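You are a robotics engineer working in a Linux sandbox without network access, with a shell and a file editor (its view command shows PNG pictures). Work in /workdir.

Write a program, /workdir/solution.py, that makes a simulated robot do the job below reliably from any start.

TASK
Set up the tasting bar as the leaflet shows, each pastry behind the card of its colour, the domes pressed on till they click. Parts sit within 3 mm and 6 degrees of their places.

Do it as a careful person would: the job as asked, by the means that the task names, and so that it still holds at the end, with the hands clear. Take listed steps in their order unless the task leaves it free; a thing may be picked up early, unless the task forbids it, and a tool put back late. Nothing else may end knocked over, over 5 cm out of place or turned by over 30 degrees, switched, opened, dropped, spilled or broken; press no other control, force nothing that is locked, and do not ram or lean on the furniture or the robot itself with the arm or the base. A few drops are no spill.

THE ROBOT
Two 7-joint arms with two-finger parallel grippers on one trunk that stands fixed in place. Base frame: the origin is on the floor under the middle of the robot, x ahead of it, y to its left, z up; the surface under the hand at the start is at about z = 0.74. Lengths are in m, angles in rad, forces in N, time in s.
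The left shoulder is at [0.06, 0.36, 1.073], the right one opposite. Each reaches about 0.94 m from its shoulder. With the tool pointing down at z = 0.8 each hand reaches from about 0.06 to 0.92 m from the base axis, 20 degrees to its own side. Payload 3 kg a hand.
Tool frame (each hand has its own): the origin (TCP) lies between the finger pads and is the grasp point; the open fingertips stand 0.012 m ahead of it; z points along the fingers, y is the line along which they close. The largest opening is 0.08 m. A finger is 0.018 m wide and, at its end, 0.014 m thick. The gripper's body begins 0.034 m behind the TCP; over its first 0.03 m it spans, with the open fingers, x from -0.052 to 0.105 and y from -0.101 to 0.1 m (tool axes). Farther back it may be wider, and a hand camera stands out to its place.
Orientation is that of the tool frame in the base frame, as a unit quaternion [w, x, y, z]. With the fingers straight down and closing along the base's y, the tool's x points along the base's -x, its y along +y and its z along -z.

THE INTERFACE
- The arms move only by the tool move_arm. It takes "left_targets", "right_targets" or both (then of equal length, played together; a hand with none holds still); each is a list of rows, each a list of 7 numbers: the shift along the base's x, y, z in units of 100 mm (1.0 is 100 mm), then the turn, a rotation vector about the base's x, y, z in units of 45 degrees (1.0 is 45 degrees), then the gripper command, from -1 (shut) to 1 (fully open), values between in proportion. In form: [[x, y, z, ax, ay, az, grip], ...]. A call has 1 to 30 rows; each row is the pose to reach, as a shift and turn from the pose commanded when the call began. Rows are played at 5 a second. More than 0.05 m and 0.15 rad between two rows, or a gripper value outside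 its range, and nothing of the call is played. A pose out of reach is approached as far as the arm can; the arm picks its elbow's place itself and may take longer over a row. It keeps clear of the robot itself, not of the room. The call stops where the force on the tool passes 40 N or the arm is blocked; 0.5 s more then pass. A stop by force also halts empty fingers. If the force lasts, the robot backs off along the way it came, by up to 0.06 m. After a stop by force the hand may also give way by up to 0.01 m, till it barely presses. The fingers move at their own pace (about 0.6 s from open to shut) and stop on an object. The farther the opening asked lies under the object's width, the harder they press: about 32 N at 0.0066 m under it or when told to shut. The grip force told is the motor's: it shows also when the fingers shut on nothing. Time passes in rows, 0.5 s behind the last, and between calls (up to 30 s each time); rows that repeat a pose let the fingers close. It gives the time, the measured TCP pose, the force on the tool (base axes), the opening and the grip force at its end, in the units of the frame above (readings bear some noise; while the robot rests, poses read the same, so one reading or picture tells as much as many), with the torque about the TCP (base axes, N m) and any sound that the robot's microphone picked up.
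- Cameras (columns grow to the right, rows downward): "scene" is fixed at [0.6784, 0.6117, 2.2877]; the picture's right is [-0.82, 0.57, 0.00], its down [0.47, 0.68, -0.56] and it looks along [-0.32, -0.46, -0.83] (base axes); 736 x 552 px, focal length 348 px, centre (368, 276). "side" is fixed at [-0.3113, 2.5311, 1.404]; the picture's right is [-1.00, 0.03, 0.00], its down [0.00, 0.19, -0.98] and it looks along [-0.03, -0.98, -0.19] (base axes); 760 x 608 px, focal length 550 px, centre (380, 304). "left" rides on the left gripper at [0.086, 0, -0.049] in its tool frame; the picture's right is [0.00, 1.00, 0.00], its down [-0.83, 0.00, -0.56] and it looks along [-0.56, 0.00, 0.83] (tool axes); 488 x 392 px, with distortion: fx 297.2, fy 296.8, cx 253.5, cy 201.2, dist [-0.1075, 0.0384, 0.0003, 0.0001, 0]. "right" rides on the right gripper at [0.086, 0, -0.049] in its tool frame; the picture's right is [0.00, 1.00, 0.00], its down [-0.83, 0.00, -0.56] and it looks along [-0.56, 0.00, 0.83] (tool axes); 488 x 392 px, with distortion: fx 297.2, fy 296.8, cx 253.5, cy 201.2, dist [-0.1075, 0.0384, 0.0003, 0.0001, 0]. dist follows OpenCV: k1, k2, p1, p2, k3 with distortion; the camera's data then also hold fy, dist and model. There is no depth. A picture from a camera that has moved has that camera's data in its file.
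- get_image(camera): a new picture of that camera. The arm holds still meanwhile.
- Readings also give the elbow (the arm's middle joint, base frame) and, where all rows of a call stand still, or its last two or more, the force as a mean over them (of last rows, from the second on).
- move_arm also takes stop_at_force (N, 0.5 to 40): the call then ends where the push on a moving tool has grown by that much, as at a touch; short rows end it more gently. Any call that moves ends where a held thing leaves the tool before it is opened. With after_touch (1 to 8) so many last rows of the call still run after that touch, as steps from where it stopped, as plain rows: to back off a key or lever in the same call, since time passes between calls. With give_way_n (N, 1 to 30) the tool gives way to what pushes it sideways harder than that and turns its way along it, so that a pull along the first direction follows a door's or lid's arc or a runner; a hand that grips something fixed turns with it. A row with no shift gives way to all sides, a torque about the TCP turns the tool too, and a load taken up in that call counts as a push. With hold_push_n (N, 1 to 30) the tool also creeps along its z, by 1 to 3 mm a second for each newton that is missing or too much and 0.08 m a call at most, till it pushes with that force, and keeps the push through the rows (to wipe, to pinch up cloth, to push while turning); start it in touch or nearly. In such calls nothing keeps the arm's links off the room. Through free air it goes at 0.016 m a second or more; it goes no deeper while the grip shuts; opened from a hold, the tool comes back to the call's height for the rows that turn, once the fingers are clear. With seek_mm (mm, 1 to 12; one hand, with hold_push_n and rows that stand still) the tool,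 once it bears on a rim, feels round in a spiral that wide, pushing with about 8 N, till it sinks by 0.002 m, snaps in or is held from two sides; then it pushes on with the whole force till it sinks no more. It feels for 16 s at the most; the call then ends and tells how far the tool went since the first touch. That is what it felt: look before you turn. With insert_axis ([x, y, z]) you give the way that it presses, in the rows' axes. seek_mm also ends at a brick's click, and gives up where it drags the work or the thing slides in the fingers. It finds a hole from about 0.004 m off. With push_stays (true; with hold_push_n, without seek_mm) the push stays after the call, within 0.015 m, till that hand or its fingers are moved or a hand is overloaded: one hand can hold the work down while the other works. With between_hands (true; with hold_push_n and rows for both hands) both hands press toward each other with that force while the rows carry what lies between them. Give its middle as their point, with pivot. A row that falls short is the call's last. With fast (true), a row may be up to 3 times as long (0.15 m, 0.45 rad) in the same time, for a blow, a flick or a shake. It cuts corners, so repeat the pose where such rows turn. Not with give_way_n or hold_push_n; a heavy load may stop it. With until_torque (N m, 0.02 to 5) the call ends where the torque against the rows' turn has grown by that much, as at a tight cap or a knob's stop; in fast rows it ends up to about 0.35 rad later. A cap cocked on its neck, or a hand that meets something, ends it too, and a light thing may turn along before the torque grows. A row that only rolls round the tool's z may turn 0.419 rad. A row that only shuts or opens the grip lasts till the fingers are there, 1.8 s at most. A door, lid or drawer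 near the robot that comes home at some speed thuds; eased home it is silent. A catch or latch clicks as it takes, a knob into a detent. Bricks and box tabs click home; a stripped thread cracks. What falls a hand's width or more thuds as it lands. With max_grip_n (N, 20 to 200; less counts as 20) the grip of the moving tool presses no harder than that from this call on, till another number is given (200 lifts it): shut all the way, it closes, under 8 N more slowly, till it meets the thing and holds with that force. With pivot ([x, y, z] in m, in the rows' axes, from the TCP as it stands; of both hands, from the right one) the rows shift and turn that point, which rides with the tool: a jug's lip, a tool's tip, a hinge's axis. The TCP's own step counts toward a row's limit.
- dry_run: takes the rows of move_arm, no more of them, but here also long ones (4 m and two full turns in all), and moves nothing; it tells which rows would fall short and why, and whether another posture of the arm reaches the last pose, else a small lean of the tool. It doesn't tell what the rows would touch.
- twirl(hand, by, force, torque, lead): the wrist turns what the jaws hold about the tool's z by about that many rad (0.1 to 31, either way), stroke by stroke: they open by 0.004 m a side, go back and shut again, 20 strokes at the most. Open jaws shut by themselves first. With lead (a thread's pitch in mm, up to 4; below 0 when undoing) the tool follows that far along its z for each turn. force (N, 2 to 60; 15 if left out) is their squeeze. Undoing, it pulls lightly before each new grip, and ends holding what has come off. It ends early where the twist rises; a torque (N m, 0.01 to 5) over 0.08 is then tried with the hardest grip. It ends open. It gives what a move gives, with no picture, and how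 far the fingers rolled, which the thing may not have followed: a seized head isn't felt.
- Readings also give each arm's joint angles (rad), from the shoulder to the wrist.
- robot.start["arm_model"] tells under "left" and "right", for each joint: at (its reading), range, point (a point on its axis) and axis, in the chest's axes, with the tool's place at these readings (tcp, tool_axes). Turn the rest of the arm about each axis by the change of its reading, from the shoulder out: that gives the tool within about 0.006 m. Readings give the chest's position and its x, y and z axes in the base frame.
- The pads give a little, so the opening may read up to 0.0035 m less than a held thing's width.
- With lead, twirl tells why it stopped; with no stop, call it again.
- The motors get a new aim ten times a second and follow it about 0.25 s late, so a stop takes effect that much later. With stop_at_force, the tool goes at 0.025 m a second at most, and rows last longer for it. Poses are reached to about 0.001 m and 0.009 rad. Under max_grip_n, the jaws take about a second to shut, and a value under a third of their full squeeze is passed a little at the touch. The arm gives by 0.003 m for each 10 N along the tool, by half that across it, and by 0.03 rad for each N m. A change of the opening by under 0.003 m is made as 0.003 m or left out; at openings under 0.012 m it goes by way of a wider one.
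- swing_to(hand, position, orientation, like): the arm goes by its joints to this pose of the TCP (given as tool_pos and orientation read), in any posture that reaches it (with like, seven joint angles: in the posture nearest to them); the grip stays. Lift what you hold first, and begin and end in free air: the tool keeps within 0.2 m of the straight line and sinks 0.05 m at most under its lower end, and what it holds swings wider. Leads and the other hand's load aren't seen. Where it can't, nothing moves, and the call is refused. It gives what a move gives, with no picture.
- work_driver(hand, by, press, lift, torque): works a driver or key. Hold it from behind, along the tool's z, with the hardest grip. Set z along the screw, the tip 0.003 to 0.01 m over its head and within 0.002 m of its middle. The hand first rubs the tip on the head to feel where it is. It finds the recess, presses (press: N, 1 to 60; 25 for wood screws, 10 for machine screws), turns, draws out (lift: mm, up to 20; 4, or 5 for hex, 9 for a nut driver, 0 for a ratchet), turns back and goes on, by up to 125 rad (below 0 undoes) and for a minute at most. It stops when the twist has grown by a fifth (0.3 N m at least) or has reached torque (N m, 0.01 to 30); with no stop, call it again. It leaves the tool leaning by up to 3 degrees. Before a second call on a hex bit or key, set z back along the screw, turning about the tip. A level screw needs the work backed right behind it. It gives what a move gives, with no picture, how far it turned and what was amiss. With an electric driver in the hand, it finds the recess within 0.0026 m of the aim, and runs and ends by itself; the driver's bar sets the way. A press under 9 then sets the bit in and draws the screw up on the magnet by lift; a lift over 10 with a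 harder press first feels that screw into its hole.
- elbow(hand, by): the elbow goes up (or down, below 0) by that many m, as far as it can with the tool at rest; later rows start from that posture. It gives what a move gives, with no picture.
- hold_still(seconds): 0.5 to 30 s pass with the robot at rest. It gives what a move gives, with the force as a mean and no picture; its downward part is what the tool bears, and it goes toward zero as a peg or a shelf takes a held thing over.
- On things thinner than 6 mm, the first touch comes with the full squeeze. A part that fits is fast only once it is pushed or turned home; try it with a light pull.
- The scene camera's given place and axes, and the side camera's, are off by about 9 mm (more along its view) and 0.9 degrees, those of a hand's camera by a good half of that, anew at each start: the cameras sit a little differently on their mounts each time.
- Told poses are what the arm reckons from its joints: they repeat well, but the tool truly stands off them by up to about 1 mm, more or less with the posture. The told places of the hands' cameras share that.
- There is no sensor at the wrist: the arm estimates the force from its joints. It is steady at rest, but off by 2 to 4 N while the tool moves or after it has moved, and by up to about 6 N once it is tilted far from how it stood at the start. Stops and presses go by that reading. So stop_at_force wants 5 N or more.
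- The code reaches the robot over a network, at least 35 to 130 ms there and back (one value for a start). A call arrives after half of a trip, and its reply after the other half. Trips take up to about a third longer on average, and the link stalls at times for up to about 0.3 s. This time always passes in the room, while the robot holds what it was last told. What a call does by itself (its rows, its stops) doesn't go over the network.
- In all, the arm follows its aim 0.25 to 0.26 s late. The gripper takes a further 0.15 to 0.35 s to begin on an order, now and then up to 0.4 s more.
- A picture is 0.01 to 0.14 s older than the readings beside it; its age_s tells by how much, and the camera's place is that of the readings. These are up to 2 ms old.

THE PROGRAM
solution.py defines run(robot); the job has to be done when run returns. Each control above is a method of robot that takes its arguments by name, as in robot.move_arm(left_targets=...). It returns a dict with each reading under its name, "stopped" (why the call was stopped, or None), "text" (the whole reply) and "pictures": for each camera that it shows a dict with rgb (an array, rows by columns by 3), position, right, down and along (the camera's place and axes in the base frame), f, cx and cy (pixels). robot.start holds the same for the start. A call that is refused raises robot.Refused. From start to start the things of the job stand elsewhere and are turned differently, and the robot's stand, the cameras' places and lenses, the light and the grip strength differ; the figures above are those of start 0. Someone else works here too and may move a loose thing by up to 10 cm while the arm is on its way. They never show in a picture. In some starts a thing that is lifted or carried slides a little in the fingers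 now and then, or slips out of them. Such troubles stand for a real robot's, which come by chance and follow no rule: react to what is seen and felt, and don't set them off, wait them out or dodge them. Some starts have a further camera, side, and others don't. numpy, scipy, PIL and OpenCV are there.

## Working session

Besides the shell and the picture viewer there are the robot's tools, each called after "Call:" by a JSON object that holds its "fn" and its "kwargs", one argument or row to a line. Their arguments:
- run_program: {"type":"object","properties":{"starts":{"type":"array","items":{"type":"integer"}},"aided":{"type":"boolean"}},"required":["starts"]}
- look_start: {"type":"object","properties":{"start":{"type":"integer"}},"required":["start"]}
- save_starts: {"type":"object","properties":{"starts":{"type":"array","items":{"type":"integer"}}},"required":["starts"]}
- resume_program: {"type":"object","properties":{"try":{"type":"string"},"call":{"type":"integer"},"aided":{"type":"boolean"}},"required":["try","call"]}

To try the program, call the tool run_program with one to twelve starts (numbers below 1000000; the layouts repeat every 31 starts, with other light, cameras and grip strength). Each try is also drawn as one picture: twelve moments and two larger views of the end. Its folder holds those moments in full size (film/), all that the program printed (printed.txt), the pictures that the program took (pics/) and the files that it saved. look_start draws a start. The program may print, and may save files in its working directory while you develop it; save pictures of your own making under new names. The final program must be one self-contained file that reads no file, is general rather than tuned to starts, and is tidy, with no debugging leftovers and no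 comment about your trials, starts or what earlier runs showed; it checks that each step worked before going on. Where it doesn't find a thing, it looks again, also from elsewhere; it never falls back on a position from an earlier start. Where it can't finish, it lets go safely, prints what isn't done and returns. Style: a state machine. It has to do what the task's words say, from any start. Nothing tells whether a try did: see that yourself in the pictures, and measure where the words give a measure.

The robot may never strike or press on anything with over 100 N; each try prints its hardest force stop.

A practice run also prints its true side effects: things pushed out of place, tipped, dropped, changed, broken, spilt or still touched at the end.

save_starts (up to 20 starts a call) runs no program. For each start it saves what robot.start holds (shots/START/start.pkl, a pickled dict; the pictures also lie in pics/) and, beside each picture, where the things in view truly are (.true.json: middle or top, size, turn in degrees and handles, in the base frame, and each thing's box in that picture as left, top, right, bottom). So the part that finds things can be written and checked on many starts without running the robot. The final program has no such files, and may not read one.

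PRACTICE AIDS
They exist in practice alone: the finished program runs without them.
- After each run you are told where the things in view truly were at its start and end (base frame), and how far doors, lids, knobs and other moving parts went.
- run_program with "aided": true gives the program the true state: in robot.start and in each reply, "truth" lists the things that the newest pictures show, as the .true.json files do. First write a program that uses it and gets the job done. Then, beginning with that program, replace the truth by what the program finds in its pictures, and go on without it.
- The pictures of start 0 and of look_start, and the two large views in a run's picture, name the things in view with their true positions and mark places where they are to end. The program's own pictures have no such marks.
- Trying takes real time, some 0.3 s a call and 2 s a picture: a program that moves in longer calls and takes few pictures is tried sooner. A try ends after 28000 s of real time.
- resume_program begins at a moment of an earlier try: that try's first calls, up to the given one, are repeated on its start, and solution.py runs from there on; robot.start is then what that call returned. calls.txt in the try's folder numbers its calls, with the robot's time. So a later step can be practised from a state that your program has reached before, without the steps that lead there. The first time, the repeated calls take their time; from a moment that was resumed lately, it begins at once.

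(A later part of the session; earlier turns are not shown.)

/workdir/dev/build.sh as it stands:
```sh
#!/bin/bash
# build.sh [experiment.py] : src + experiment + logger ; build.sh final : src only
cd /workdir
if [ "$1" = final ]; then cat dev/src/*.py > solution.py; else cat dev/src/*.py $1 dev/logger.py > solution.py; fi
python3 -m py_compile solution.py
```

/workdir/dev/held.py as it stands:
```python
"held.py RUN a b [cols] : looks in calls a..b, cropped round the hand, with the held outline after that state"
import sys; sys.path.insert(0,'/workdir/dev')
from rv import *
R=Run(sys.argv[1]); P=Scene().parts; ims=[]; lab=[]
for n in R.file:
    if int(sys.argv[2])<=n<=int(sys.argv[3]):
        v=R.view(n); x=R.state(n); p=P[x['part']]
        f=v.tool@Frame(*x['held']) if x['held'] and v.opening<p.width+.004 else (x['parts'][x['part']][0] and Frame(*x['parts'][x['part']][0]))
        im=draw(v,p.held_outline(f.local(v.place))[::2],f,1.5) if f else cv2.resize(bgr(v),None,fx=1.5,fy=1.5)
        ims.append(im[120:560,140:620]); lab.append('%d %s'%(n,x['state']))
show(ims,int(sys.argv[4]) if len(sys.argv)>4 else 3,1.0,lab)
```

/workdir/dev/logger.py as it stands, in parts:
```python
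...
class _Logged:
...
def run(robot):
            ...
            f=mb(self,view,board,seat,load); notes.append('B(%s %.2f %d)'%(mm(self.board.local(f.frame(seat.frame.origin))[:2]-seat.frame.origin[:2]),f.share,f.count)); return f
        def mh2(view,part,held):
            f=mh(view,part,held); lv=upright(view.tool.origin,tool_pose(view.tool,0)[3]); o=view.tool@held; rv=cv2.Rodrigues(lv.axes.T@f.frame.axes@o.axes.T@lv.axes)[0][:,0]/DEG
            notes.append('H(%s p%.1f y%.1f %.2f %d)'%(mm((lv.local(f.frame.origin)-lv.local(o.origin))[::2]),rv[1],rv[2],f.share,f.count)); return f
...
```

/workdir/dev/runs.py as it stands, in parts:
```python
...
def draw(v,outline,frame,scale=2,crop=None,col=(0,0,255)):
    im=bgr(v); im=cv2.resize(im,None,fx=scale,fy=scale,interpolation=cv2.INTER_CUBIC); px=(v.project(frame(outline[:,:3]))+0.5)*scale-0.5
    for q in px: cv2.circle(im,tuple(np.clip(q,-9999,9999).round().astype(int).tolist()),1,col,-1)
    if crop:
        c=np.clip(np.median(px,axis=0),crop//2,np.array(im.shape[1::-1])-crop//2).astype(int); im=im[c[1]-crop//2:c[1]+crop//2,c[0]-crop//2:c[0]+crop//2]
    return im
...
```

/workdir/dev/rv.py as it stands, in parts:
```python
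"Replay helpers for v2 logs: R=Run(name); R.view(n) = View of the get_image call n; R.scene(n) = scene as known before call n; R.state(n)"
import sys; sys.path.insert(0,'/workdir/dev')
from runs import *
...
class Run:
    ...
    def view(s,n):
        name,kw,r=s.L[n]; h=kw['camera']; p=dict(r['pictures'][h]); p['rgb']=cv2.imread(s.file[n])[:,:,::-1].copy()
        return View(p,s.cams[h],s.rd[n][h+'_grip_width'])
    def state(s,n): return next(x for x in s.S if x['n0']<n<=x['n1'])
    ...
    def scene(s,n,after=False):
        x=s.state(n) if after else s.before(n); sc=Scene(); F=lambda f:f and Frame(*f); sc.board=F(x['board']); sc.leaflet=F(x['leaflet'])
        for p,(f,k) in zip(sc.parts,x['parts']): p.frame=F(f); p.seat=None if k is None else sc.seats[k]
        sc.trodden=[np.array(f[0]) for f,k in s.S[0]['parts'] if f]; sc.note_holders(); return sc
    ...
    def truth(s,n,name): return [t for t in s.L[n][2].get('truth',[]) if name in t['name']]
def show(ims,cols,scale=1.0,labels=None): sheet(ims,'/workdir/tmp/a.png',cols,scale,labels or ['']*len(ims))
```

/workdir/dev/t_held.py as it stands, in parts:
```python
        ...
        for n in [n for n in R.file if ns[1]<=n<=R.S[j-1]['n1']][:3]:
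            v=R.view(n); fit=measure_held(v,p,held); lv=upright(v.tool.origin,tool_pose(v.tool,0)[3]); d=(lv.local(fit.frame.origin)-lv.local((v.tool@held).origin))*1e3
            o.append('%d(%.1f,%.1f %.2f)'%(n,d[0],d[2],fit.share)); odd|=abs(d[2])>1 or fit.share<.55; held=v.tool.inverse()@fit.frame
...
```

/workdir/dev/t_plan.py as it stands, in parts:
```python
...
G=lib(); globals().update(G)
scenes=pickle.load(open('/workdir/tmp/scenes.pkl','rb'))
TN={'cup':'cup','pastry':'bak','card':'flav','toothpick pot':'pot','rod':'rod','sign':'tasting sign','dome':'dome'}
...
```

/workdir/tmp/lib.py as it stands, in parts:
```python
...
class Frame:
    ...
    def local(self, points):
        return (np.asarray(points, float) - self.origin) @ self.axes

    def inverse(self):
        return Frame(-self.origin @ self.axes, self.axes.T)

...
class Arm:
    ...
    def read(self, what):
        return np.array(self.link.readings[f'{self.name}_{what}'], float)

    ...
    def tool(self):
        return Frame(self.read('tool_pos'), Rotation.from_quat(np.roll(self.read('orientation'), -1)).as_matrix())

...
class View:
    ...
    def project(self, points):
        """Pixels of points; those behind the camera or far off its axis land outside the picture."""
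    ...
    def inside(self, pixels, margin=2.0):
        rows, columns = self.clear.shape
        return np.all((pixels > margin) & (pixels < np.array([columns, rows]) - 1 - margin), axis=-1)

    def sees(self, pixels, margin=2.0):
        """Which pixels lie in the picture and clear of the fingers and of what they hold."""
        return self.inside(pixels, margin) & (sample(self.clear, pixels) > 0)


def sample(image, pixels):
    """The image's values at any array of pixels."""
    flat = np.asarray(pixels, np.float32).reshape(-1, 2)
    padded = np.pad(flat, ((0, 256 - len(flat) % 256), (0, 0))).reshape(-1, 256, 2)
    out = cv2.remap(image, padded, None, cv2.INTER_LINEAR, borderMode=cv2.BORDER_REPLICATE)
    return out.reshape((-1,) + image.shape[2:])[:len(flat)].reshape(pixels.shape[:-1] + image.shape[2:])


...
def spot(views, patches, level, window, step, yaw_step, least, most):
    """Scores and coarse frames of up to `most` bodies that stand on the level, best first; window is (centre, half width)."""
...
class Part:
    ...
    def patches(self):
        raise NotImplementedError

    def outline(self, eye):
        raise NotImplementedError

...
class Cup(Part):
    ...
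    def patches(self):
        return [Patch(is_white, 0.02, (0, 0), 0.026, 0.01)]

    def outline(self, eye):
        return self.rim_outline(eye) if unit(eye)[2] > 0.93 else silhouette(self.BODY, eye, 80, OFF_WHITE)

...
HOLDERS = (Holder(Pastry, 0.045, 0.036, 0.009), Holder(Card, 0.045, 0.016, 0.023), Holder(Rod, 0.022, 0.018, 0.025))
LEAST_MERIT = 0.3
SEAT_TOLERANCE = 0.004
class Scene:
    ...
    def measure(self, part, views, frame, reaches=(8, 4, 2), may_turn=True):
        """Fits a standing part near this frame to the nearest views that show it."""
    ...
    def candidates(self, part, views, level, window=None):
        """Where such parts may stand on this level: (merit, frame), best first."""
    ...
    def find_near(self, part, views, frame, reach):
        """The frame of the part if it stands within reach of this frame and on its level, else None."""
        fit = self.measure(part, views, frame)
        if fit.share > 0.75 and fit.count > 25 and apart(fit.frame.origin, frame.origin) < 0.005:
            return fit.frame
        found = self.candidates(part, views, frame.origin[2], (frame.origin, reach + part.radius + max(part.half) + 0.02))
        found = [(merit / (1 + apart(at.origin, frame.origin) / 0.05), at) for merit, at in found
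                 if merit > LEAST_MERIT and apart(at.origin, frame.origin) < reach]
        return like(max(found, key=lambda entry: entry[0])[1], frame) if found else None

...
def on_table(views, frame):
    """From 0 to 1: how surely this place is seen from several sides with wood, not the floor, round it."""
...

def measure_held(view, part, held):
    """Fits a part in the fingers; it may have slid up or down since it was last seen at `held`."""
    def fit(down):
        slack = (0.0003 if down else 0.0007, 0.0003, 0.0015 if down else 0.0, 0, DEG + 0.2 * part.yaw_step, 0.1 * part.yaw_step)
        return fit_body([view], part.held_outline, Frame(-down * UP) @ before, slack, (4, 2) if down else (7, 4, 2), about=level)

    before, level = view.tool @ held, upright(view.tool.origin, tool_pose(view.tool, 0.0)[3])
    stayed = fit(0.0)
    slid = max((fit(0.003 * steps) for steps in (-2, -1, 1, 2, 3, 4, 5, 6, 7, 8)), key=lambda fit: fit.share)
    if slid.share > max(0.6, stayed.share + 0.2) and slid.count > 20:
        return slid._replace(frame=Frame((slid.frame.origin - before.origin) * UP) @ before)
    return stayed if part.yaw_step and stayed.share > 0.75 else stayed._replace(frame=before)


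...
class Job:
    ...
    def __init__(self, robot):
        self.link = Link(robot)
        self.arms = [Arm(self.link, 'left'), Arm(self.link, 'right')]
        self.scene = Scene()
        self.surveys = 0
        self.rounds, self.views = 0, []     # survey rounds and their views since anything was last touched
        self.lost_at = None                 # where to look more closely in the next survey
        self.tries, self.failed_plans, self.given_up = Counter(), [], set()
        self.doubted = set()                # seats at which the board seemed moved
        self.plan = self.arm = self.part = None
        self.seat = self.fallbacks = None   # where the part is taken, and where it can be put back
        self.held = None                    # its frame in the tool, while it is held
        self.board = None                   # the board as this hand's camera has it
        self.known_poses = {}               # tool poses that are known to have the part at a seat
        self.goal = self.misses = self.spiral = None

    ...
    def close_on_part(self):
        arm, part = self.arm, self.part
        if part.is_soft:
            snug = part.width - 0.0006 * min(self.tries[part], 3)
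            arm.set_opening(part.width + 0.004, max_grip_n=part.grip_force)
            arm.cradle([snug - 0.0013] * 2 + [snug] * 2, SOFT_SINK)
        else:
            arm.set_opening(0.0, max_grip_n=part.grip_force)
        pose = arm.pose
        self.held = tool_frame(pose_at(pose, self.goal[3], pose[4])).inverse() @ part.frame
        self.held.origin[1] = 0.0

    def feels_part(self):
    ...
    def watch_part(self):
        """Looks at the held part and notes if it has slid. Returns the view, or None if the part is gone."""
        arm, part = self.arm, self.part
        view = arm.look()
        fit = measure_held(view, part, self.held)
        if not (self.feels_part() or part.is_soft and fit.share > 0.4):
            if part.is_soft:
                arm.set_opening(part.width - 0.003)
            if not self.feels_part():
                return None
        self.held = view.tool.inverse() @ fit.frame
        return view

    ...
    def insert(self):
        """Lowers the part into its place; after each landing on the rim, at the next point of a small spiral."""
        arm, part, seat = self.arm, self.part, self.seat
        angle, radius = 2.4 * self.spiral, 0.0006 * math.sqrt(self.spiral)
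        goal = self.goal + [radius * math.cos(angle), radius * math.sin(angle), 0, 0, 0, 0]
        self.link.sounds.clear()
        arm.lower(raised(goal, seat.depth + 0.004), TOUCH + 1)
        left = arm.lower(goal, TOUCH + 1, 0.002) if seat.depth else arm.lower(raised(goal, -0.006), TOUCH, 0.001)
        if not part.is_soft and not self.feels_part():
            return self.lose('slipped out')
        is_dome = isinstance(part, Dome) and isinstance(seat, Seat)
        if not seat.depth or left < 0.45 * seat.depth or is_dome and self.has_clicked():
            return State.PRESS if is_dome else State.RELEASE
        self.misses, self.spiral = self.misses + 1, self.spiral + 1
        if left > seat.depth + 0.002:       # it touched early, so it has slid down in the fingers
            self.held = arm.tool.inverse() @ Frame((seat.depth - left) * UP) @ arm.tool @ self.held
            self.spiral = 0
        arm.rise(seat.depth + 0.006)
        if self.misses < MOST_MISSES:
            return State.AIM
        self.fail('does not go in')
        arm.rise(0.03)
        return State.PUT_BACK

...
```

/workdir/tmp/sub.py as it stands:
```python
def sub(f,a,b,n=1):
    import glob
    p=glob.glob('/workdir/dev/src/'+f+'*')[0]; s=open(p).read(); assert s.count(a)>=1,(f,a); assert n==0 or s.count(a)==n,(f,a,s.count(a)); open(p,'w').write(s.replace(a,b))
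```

```bash
cd /workdir && python3 - <<'EOF'
import sys; sys.path.insert(0,'/workdir/tmp')
from sub import sub
sub('30','''def measure_held(view, part, held):
    """Fits a part in the fingers; it may have slid up or down since it was last seen at `held`."""''','''def measure_held(view, part, held, least_share):
    """Fits a part in the fingers; it may have slid up or down since it was last seen at `held`.

    A flat part may also lean or be turned a little; that is believed if more than the least share fits.
    """''')
sub('30','stayed.share > 0.75 else','stayed.share > least_share else')
sub('50','fit = measure_held(view, part, self.held)','fit = measure_held(view, part, self.held, self.held_share)')
sub('50','''        self.held = view.tool.inverse() @ fit.frame
''','''        self.held, self.held_share = view.tool.inverse() @ fit.frame, max(self.held_share, fit.share)
''')
sub('50','''        self.held.origin[1] = 0.0
''','''        self.held.origin[1], self.held_share = 0.0, SURE_SHARE
''')
sub('50','self.misses, self.spiral = self.misses + 1, self.spiral + 1','self.misses, self.spiral, self.held_share = self.misses + 1, self.spiral + 1, SURE_SHARE + 0.1')
sub('50','''        self.board = None                   # the board as''','''        self.held_share = None              # how well its outline fitted there at best
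        self.board = None                   # the board as''')
sub('30','LEAST_MERIT = 0.3','LEAST_MERIT, SURE_SHARE = 0.3, 0.7')
sub('30','if fit.share > 0.75 and fit.count > 25','if fit.share > SURE_SHARE and fit.count > 25')
s=open('dev/logger.py').read().replace('def mh2(view,part,held):','def mh2(view,part,held,*a):').replace('f=mh(view,part,held);','f=mh(view,part,held,*a);'); open('dev/logger.py','w').write(s)
s=open('dev/t_held.py').read().replace('measure_held(v,p,held)','measure_held(v,p,held,.7)'); open('dev/t_held.py','w').write(s)
EOF
(python3 dev/t_plan.py $(seq 0 15) > tmp/p1.txt &  python3 dev/t_plan.py $(seq 16 30) > tmp/p2.txt; wait); cat tmp/p1.txt tmp/p2.txt | cut -c1-200 | awk 'NF>2'
```

```text
1 pa: l-20 l-20 l<rod 0.62 0.42> l-20 l<rod 0.46 0.38> l28 5s
3 cu: l l10 l10 l35[13] 5s
4 ca: r-10 r-10 r l<rod 0.58 0.44> r 5s
5 pa: l-10 l-20 l-20[13] l<rod 0.52 0.36> l42[15] 5s
6 ca: r-10 r-10 r-10 r20[13] 5s
7 ca: r-10 r-10 r-10 r-10<rod 0.38 0.22> r10 5s
8 ca: r-10 r-10 r-10 r<rod 0.56 -0.48> r10 4s
9 ca: r-10 r-10 r-10 r<rod 0.54 0.24> r 5s
11 ca: r-10 r-10 r-10 r<rod 0.48 -0.38> r-10 5s
14 ca: r r-10 l-20 l10<rod 0.38 0.22> r-10 3s
15 ca: r r r r-20<rod 0.54 0.34> r 4s
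18 ca: r r r r-10<rod 0.48 0.18> r 3s
19 ca: r r-10 l-20 l20<rod 0.46 0.52> r-20 4s
22 ca: r r r-10 r-20<rod 0.64 0.24> r 3s
23 cu: l l10 l-10 l-10<rod 0.60 0.40> l-10<rod 0.44 0.24> l35[13] 5s
25 cu: l l l l-10<rod 0.62 0.36> r<rod 0.66 -0.30> l28 4s
26 pa: l35 l28 l35 l<rod 0.62 0.42> l28 3s
28 pa: l35 l28[16] l<rod 0.46 0.44> l28[17] l<rod 0.62 0.42> l35 3s
29 ca: r r r r<rod 0.52 0.26> r 4s
30 ca: r r r r-10<rod 0.52 0.32> r 4s
```

```bash
cd /workdir && for r in runs/023_start*; do grep -n 'survey' $r/trace.txt | grep -v 'missing $' | sed 's/R[a-z]*([^)]*)//g' | tr -s ' ' | cut -c1-80 | sed "s/^/${r:14} /"; done | head -20
```

```text
1 186:607 922 survey > SURVEY sign r missing sign
1 187:659 968 survey > CHOOSE sign r missing sign
25 91:301 468 survey > SURVEY dome r missing rod
25 238:948 1265 survey > SURVEY brown_card l missing rod,brown card
28 69:243 398 survey > SURVEY purple_pastry l missing rod
28 70:291 447 survey > CHOOSE purple_pastry l missing rod
28 84:335 510 survey > SURVEY purple_pastry l missing rod
28 85:376 556 survey > CHOOSE purple_pastry l missing rod
28 211:811 1126 survey > SURVEY brown_card r missing rod
28 212:863 1173 survey > CHOOSE brown_card r missing rod
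28 215:905 1258 survey > SURVEY brown_card r missing rod
28 216:955 1305 survey > CHOOSE brown_card r missing rod
28 219:996 1391 survey > SURVEY brown_card r missing rod,brown card
28 220:1048 1437 survey > CHOOSE brown_card r missing rod,brown card
28 236:1179 1645 survey > SURVEY rod l missing rod,rod
28 237:1231 1692 survey > CHOOSE rod l missing rod,rod
5 191:791 1108 survey > SURVEY brown_card r missing brown card
5 192:843 1152 survey > CHOOSE brown_card r missing brown card
5 227:969 1344 survey > SURVEY sign r missing brown card
```

```bash
cd /workdir && cat > tmp/rod.py <<'EOF'
import sys; sys.path.insert(0,'/workdir/dev')
from rv import *
R=Run('023_start28'); ns=[n for n in R.file if 243<n<=335]; vs=[R.view(n) for n in ns]; sc=R.scene(ns[0])
rod=[p for p in sc.parts if p.name=='rod' and p.frame.origin[1]>.35][0]; print(rod.frame.origin)
f=sc.measure(rod,vs[:12],rod.frame); print(f.share,f.count,f.frame.origin, sc.find_near(rod,vs[:12],rod.frame,.015))
print([(round(s,2),np.round(f.origin,3)) for s,f in spot(vs,rod.patches(),.74,None,.002,0,.1,8)], on_table(vs,rod.frame))
fr=rod.frame; rod.frame=None; print([(round(s,2),np.round(f.origin,3)) for s,f in sc.candidates(rod,vs,.74)])
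near=sorted((v for v in vs if v.inside(v.project(fr((0,0,.08))))),key=lambda v:np.linalg.norm(v.place-fr.origin))[:6]
show([draw(v,rod.outline(fr.local(v.place))[::3],fr,1) for v in near],3,.8)
EOF
python3 tmp/rod.py
```

```text
[0.45970369 0.43921335 0.74      ]
0.9583333333333334 115 [0.45835215 0.43897098 0.74      ] <Frame object at 0x7f93e47075f0>
[(np.float64(0.56), array([0.774, 0.206, 0.74 ])), (np.float64(0.31), array([ 0.53 , -0.598,  0.74 ])), (np.float64(0.26), array([0.394, 0.69 , 0.74 ])), (np.float64(0.25), array([ 0.856, -0.652,  0.74 ])), (np.float64(0.22), array([0.808, 0.726, 0.74 ])), (np.float64(0.22), array([ 0.39 , -0.598,  0.74 ])), (np.float64(0.2), array([0.398, 0.72 , 0.74 ])), (np.float64(0.2), array([ 0.396, -0.644,  0.74 ]))] 1.0
[(np.float32(0.16), array([0.395, 0.697, 0.74 ])), (np.float32(0.15), array([ 0.391, -0.601,  0.74 ])), (np.float32(0.13), array([ 0.53, -0.6 ,  0.74])), (np.float32(0.08), array([0.398, 0.716, 0.74 ])), (np.float32(0.05), array([ 0.864, -0.652,  0.74 ])), (np.float32(0.02), array([0.815, 0.728, 0.74 ])), (np.float32(0.02), array([ 0.393, -0.646,  0.74 ]))]
```

View /workdir/tmp/a.png

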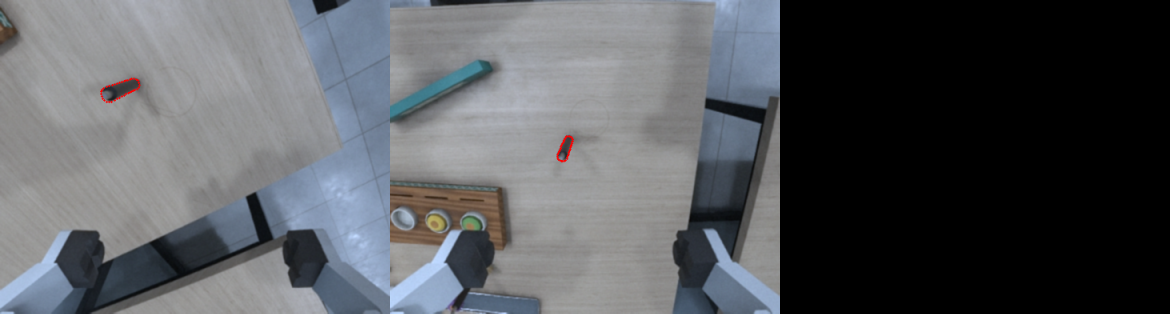

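```bash
cd /workdir && cat > tmp/rod2.py <<'EOF'
import sys; sys.path.insert(0,'/workdir/dev')
from rv import *
for run,a,b in (('023_start28',243,335),('023_start25',301,400),('023_start19',840,895)):
    R=Run(run); ns=[n for n in R.file if a<n<=b and R.state(n)['state']=='survey']; o=[]
    for n in ns:
        v=R.view(n)
        for t in R.truth(n,'rod'):
            c=np.array(t['centre'])
            if c[2]>.81: continue
            px=v.project(c[None])
            if v.sees(px).all(): o.append('(%.2f %.2f %.2f)'%tuple(sample(m,px)[0] for m in (v.red,v.yellow,v.light)))
    print(run,*o)
EOF
python3 tmp/rod2.py
```

```text
023_start28 (0.00 -0.00 -0.90) (-0.02 -0.01 -0.97)
023_start25 (-0.01 -0.00 -1.34) (-0.02 -0.04 -0.70) (-0.01 0.02 -1.50) (-0.02 -0.04 -1.43) (-0.00 -0.00 -0.96) (0.03 0.02 -1.44) (0.02 0.02 -0.89) (-0.00 -0.00 -1.14) (0.00 0.01 -1.40) (-0.00 -0.00 -0.94) (-0.02 -0.01 -1.44) (-0.02 0.00 -1.34) (0.02 -0.05 -1.50) (-0.02 -0.04 -1.40) (-0.00 0.02 -1.50) (-0.05 -0.03 -1.51)
023_start19 (-0.12 -0.15 -0.48) (-0.11 -0.14 -0.61) (-0.11 -0.15 -0.78) (-0.10 -0.15 -0.47) (-0.11 -0.14 -0.88) (-0.11 -0.15 -0.45) (-0.11 -0.15 -0.67) (-0.13 -0.12 -1.03) (-0.10 -0.15 -0.55) (-0.11 -0.16 -0.75) (-0.13 -0.16 -0.85) (-0.12 -0.17 -1.10)
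```

```bash
cd /workdir && python3 - <<'EOF'
import sys; sys.path.insert(0,'/workdir/tmp')
from sub import sub
sub('25','(view.light < -1.0) & (view.red < 0.1)','(view.light < -0.68) & (view.red < 0.07)')
EOF
python3 tmp/rod.py | cut -c1-250; dev/build.sh dev/none.py; cp -r dev/src dev/src_v3
```

```text
[0.45970369 0.43921335 0.74      ]
0.9583333333333334 115 [0.45835215 0.43897098 0.74      ] <Frame object at 0x7f4b5366b5f0>
[(np.float64(0.59), array([0.46 , 0.438, 0.74 ])), (np.float64(0.52), array([0.774, 0.206, 0.74 ])), (np.float64(0.34), array([0.346, 0.286, 0.74 ])), (np.float64(0.29), array([ 0.534, -0.594,  0.74 ])), (np.float64(0.27), array([0.36 , 0.258, 0.74 ]
[(0.75, array([0.458, 0.439, 0.74 ])), (np.float32(0.16), array([ 0.391, -0.601,  0.74 ])), (np.float32(0.15), array([0.395, 0.697, 0.74 ])), (0.13, array([0.36 , 0.263, 0.74 ])), (np.float32(0.12), array([ 0.53, -0.6 ,  0.74])), (0.12, array([0.34 ,
```

Call:
{"fn": "run_program", "kwargs": {
  "starts": [1,4,5,23,25,26],
  "aided": true
}}

```text
start 1: the program ran to its end; ended at 1006 s after 717 calls; force stops 0; side effects: none; picture: runs/025_start1/film.png
truly, at the start (base frame, m): tasting board middle [0.62, 0.05, 0.755], turned -90.0 degrees; sample cup middle [0.475, 0.196, 0.75], turned -74.0 degrees; green bakpia pastry middle [0.885, 0.172, 0.756], turned 91.0 degrees; green flavour card middle [0.786, -0.136, 0.768], turned -87.0 degrees; sample cup middle [0.622, 0.479, 0.75], turned 165.0 degrees; yellow bakpia pastry middle [0.883, 0.292, 0.756], turned 91.0 degrees; yellow flavour card middle [0.794, -0.295, 0.768], turned -87.0 degrees; sample cup middle [0.465, 0.433, 0.75], turned -16.0 degrees; purple bakpia pastry middle [0.886, 0.112, 0.756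], turned 91.0 degrees; purple flavour card middle [0.782, -0.056, 0.768], turned -87.0 degrees; sample cup middle [0.473, 0.3, 0.75], turned 94.0 degrees; brown bakpia pastry middle [0.884, 0.232, 0.756], turned 91.0 degrees; brown flavour card middle [0.79, -0.215, 0.768], turned -87.0 degrees; sign rod middle [0.788, 0.164, 0.813], turned 80.0 degrees; sign rod middle [0.775, 0.095, 0.813], turned 80.0 degrees; tasting sign middle [0.387, 0.033, 0.762], turned 148.0 degrees
truly, at the end (base frame, m): tasting board middle [0.62, 0.05, 0.755], turned -90.0 degrees; sample cup middle [0.62, 0.118, 0.772], turned -75.0 degrees; green bakpia pastry middle [0.622, 0.195, 0.779], turned 53.0 degrees; green flavour card middle [0.567, 0.195, 0.776], turned -90.0 degrees; sample cup middle [0.62, 0.195, 0.772], turned 166.0 degrees; yellow bakpia pastry middle [0.621, 0.117, 0.779], turned 90.0 degrees; yellow flavour card middle [0.568, 0.117, 0.776], turned -90.0 degrees; sample cup middle [0.621, -0.038, 0.772], turned -18.0 degrees; purple bakpia pastry middle [0.619, 0.041, 0.779], turned 91.0 degrees; purple flavour card middle [0.568, 0.039, 0.776], turned -90.0 degrees; sample cup middle [0.621, 0.039, 0.772], turned 94.0 degrees; brown bakpia pastry middle [0.623, -0.038, 0.779], turned 104.0 degrees; brown flavour card middle [0.569, -0.039, 0.776], turned -90.0 degrees; sign rod middle [0.675, -0.05, 0.82], turned 79.0 degrees; sign rod middle [0.675, 0.15, 0.819], turned 79.0 degrees; tasting sign middle [0.675, 0.05, 0.893], turned -90.0 degrees
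brown pastry: slipped out

start 4: the program ran to its end; ended at 1419 s after 1009 calls; force stops 0; side effects: none; picture: runs/025_start4/film.png
truly, at the start (base frame, m): tasting board middle [0.613, 0.045, 0.755], turned 94.0 degrees; sample cup middle [0.568, 0.444, 0.75], turned -27.0 degrees; green bakpia pastry middle [0.846, 0.261, 0.756], turned 91.0 degrees; green flavour card middle [0.783, -0.147, 0.768], turned -89.0 degrees; sample cup middle [0.564, 0.337, 0.75], turned -149.0 degrees; yellow bakpia pastry middle [0.844, 0.381, 0.756], turned 91.0 degrees; yellow flavour card middle [0.786, -0.307, 0.768], turned -89.0 degrees; sample cup middle [0.455, 0.267, 0.75], turned 38.0 degrees; purple bakpia pastry middle [0.847, 0.201, 0.756], turned 91.0 degrees; purple flavour card middle [0.782, -0.067, 0.768], turned -89.0 degrees; sample cup middle [0.731, 0.408, 0.75], turned -145.0 degrees; brown bakpia pastry middle [0.845, 0.321, 0.756], turned 91.0 degrees; brown flavour card middle [0.784, -0.227, 0.768], turned -89.0 degrees; sign rod middle [0.759, 0.108, 0.813], turned 108.0 degrees; sign rod middle [0.781, 0.041, 0.813], turned 108.0 degrees; tasting sign middle [0.489, -0.071, 0.762], turned -92.0 degrees
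truly, at the end (base frame, m): tasting board middle [0.613, 0.045, 0.755], turned 94.0 degrees; sample cup middle [0.608, 0.134, 0.772], turned -23.0 degrees; green bakpia pastry middle [0.623, -0.098, 0.779], turned 93.0 degrees; green flavour card middle [0.675, -0.095, 0.776], turned 94.0 degrees; sample cup middle [0.623, -0.099, 0.772], turned -146.0 degrees; yellow bakpia pastry middle [0.616, -0.021, 0.779], turned 94.0 degrees; yellow flavour card middle [0.669, -0.019, 0.776], turned 94.0 degrees; sample cup middle [0.618, -0.021, 0.772], turned 38.0 degrees; purple bakpia pastry middle [0.611, 0.056, 0.779], turned 94.0 degrees; purple flavour card middle [0.663, 0.059, 0.776], turned 94.0 degrees; sample cup middle [0.613, 0.057, 0.772], turned -142.0 degrees; brown bakpia pastry middle [0.607, 0.134, 0.779], turned 95.0 degrees; brown flavour card middle [0.659, 0.138, 0.776], turned 93.0 degrees; sign rod middle [0.552, 0.141, 0.82], turned 113.0 degrees; sign rod middle [0.565, -0.059, 0.82], turned 114.0 degrees; tasting sign middle [0.559, 0.042, 0.893], turned -86.0 degrees
cup: not between the fingers
green pastry: slipped out
brown card: not between the fingers
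brown card: not between the fingers

start 5: the program ran to its end; ended at 893 s after 645 calls; force stops 0; side effects: none; picture: runs/025_start5/film.png
truly, at the start (base frame, m): tasting board middle [0.62, 0.053, 0.755], turned -93.0 degrees; sample cup middle [0.53, 0.377, 0.75], turned 37.0 degrees; green bakpia pastry middle [0.893, 0.156, 0.756], turned 104.0 degrees; green flavour card middle [0.766, -0.149, 0.768], turned -86.0 degrees; sample cup middle [0.406, 0.356, 0.75], turned 112.0 degrees; yellow bakpia pastry middle [0.864, 0.273, 0.756], turned 104.0 degrees; yellow flavour card middle [0.777, -0.309, 0.768], turned -86.0 degrees; sample cup middle [0.44, 0.143, 0.75], turned -149.0 degrees; purple bakpia pastry middle [0.908, 0.098, 0.756], turned 104.0 degrees; purple flavour card middle [0.761, -0.069, 0.768], turned -86.0 degrees; sample cup middle [0.657, 0.338, 0.75], turned 154.0 degrees; brown bakpia pastry middle [0.879, 0.214, 0.756], turned 104.0 degrees; brown flavour card middle [0.772, -0.229, 0.768], turned -86.0 degrees; sign rod middle [0.753, 0.156, 0.813], turned 83.0 degrees; sign rod middle [0.744, 0.086, 0.813], turned 83.0 degrees; tasting sign middle [0.359, 0.266, 0.762], turned 169.0 degrees
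truly, at the end (base frame, m): tasting board middle [0.62, 0.053, 0.755], turned -93.0 degrees; sample cup middle [0.624, 0.12, 0.772], turned 34.0 degrees; green bakpia pastry middle [0.626, 0.201, 0.779], turned 43.0 degrees; green flavour card middle [0.575, 0.2, 0.776], turned -93.0 degrees; sample cup middle [0.616, -0.037, 0.772], turned 109.0 degrees; yellow bakpia pastry middle [0.622, 0.12, 0.779], turned 103.0 degrees; yellow flavour card middle [0.571, 0.122, 0.776], turned -93.0 degrees; sample cup middle [0.618, 0.042, 0.772], turned -153.0 degrees; purple bakpia pastry middle [0.618, 0.043, 0.779], turned 150.0 degrees; purple flavour card middle [0.566, 0.044, 0.776], turned -93.0 degrees; sample cup middle [0.627, 0.199, 0.772], turned 153.0 degrees; brown bakpia pastry middle [0.617, -0.036, 0.779], turned 142.0 degrees; brown flavour card middle [0.564, -0.033, 0.776], turned -93.0 degrees; sign rod middle [0.67, -0.049, 0.819], turned 81.0 degrees; sign rod middle [0.679, 0.151, 0.819], turned 80.0 degrees; tasting sign middle [0.674, 0.05, 0.892], turned -93.0 degrees

start 23: the program ran to its end; ended at 902 s after 676 calls; force stops 0; side effects: none; picture: runs/025_start23/film.png
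truly, at the start (base frame, m): tasting board middle [0.607, 0.096, 0.755], turned -93.0 degrees; sample cup middle [0.38, 0.203, 0.75], turned 120.0 degrees; green bakpia pastry middle [0.756, 0.251, 0.756], turned 90.0 degrees; green flavour card middle [0.786, -0.149, 0.768], turned -88.0 degrees; sample cup middle [0.639, 0.441, 0.75], turned 1.0 degrees; yellow bakpia pastry middle [0.756, 0.371, 0.756], turned 90.0 degrees; yellow flavour card middle [0.791, -0.309, 0.768], turned -88.0 degrees; sample cup middle [0.857, 0.368, 0.75], turned 15.0 degrees; purple bakpia pastry middle [0.756, 0.191, 0.756], turned 90.0 degrees; purple flavour card middle [0.783, -0.069, 0.768], turned -88.0 degrees; sample cup middle [0.901, 0.091, 0.75], turned -138.0 degrees; brown bakpia pastry middle [0.756, 0.311, 0.756], turned 90.0 degrees; brown flavour card middle [0.789, -0.229, 0.768], turned -88.0 degrees; sign rod middle [0.809, 0.096, 0.813], turned 84.0 degrees; sign rod middle [0.802, 0.026, 0.813], turned 84.0 degrees; tasting sign middle [0.459, 0.017, 0.762], turned 88.0 degrees
truly, at the end (base frame, m): tasting board middle [0.607, 0.096, 0.755], turned -93.0 degrees; sample cup middle [0.611, 0.164, 0.772], turned 116.0 degrees; green bakpia pastry middle [0.618, 0.244, 0.779], turned 81.0 degrees; green flavour card middle [0.564, 0.244, 0.776], turned -94.0 degrees; sample cup middle [0.616, 0.242, 0.772], turned -3.0 degrees; yellow bakpia pastry middle [0.613, 0.164, 0.779], turned 82.0 degrees; yellow flavour card middle [0.56, 0.166, 0.776], turned -93.0 degrees; sample cup middle [0.606, 0.085, 0.772], turned 21.0 degrees; purple bakpia pastry middle [0.608, 0.086, 0.779], turned 83.0 degrees; purple flavour card middle [0.554, 0.089, 0.776],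 turned -94.0 degrees; sample cup middle [0.601, 0.007, 0.772], turned -82.0 degrees; brown bakpia pastry middle [0.602, 0.009, 0.779], turned 82.0 degrees; brown flavour card middle [0.551, 0.01, 0.776], turned -93.0 degrees; sign rod middle [0.668, 0.193, 0.819], turned 111.0 degrees; sign rod middle [0.656, -0.006, 0.819], turned 90.0 degrees; tasting sign middle [0.509, 0.041, 0.762], turned 87.0 degrees
sign: slipped out
Not done: sign

start 25: the program ran to its end; ended at 1086 s after 840 calls; force stops 0; side effects: none; picture: runs/025_start25/film.png
truly, at the start (base frame, m): tasting board middle [0.629, -0.015, 0.755], turned -88.0 degrees; sample cup middle [0.475, 0.126, 0.75], turned 66.0 degrees; green bakpia pastry middle [0.799, 0.188, 0.756], turned 90.0 degrees; green flavour card middle [0.778, -0.229, 0.768], turned -89.0 degrees; sample cup middle [0.689, 0.275, 0.75], turned 147.0 degrees; yellow bakpia pastry middle [0.8, 0.308, 0.756], turned 90.0 degrees; yellow flavour card middle [0.782, -0.389, 0.768], turned -89.0 degrees; sample cup middle [0.855, 0.009, 0.75], turned 41.0 degrees; purple bakpia pastry middle [0.799, 0.128, 0.756], turned 90.0 degrees; purple flavour card middle [0.776, -0.15, 0.768], turned -89.0 degrees; sample cup middle [0.63, 0.388, 0.75], turned -29.0 degrees; brown bakpia pastry middle [0.8, 0.248, 0.756], turned 90.0 degrees; brown flavour card middle [0.78, -0.309, 0.768], turned -89.0 degrees; sign rod middle [0.779, 0.016, 0.813], turned 82.0 degrees; sign rod middle [0.77, -0.054, 0.813], turned 82.0 degrees; tasting sign middle [0.434, -0.141, 0.762], turned 107.0 degrees
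truly, at the end (base frame, m): tasting board middle [0.629, -0.015, 0.755], turned -88.0 degrees; sample cup middle [0.623, 0.13, 0.772], turned 68.0 degrees; green bakpia pastry middle [0.623, 0.13, 0.779], turned 91.0 degrees; green flavour card middle [0.57, 0.128, 0.776], turned -88.0 degrees; sample cup middle [0.629, -0.026, 0.772], turned 148.0 degrees; yellow bakpia pastry middle [0.628, 0.052, 0.779], turned 91.0 degrees; yellow flavour card middle [0.574, 0.05, 0.776], turned -88.0 degrees; sample cup middle [0.633, -0.104, 0.772], turned 60.0 degrees; purple bakpia pastry middle [0.629, -0.025, 0.779], turned 91.0 degrees; purple flavour card middle [0.576, -0.028, 0.776], turned -88.0 degrees; sample cup middle [0.627, 0.052, 0.772], turned -27.0 degrees; brown bakpia pastry middle [0.634, -0.101, 0.779], turned 87.0 degrees; brown flavour card middle [0.58, -0.107, 0.776], turned -88.0 degrees; sign rod middle [0.688, -0.113, 0.819], turned 83.0 degrees; sign rod middle [0.68, 0.087, 0.82], turned 79.0 degrees; tasting sign middle [0.684, -0.012, 0.893], turned 92.0 degrees
cup: slipped out
yellow card: is not in its place

start 26: the program ran to its end; ended at 1077 s after 807 calls; force stops 0; side effects: none; picture: runs/025_start26/film.png
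truly, at the start (base frame, m): tasting board middle [0.644, 0.037, 0.755], turned -91.0 degrees; sample cup middle [0.406, 0.162, 0.75], turned -53.0 degrees; green bakpia pastry middle [0.897, 0.176, 0.756], turned 78.0 degrees; green flavour card middle [0.763, -0.174, 0.768], turned -87.0 degrees; sample cup middle [0.559, 0.495, 0.75], turned -125.0 degrees; yellow bakpia pastry middle [0.921, 0.293, 0.756], turned 78.0 degrees; yellow flavour card middle [0.77, -0.334, 0.768], turned -87.0 degrees; sample cup middle [0.613, 0.36, 0.75], turned 52.0 degrees; purple bakpia pastry middle [0.884, 0.117, 0.756], turned 78.0 degrees; purple flavour card middle [0.759, -0.094, 0.768], turned -87.0 degrees; sample cup middle [0.516, 0.351, 0.75], turned -140.0 degrees; brown bakpia pastry middle [0.909, 0.235, 0.756], turned 78.0 degrees; brown flavour card middle [0.766, -0.254, 0.768], turned -87.0 degrees; sign rod middle [0.789, 0.084, 0.813], turned 84.0 degrees; sign rod middle [0.781, 0.015, 0.813], turned 84.0 degrees; tasting sign middle [0.505, 0.023, 0.762], turned -73.0 degrees
truly, at the end (base frame, m): tasting board middle [0.644, 0.037, 0.755], turned -91.0 degrees; sample cup middle [0.646, 0.104, 0.772], turned -55.0 degrees; green bakpia pastry middle [0.649, 0.182, 0.779], turned 77.0 degrees; green flavour card middle [0.596, 0.184, 0.776], turned -91.0 degrees; sample cup middle [0.643, -0.052, 0.772], turned -126.0 degrees; yellow bakpia pastry middle [0.645, 0.106, 0.779], turned 87.0 degrees; yellow flavour card middle [0.593, 0.105, 0.776], turned -91.0 degrees; sample cup middle [0.648, 0.183, 0.772], turned 51.0 degrees; purple bakpia pastry middle [0.644, 0.026, 0.779], turned 117.0 degrees; purple flavour card middle [0.591, 0.027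, 0.776], turned -91.0 degrees; sample cup middle [0.645, 0.026, 0.772], turned -141.0 degrees; brown bakpia pastry middle [0.644, -0.052, 0.779], turned 105.0 degrees; brown flavour card middle [0.59, -0.05, 0.776], turned -91.0 degrees; sign rod middle [0.701, 0.136, 0.82], turned 81.0 degrees; sign rod middle [0.698, -0.064, 0.82], turned 77.0 degrees; tasting sign middle [0.7, 0.036, 0.893], turned -91.0 degrees
cup: not where it was
brown pastry: slipped out
```

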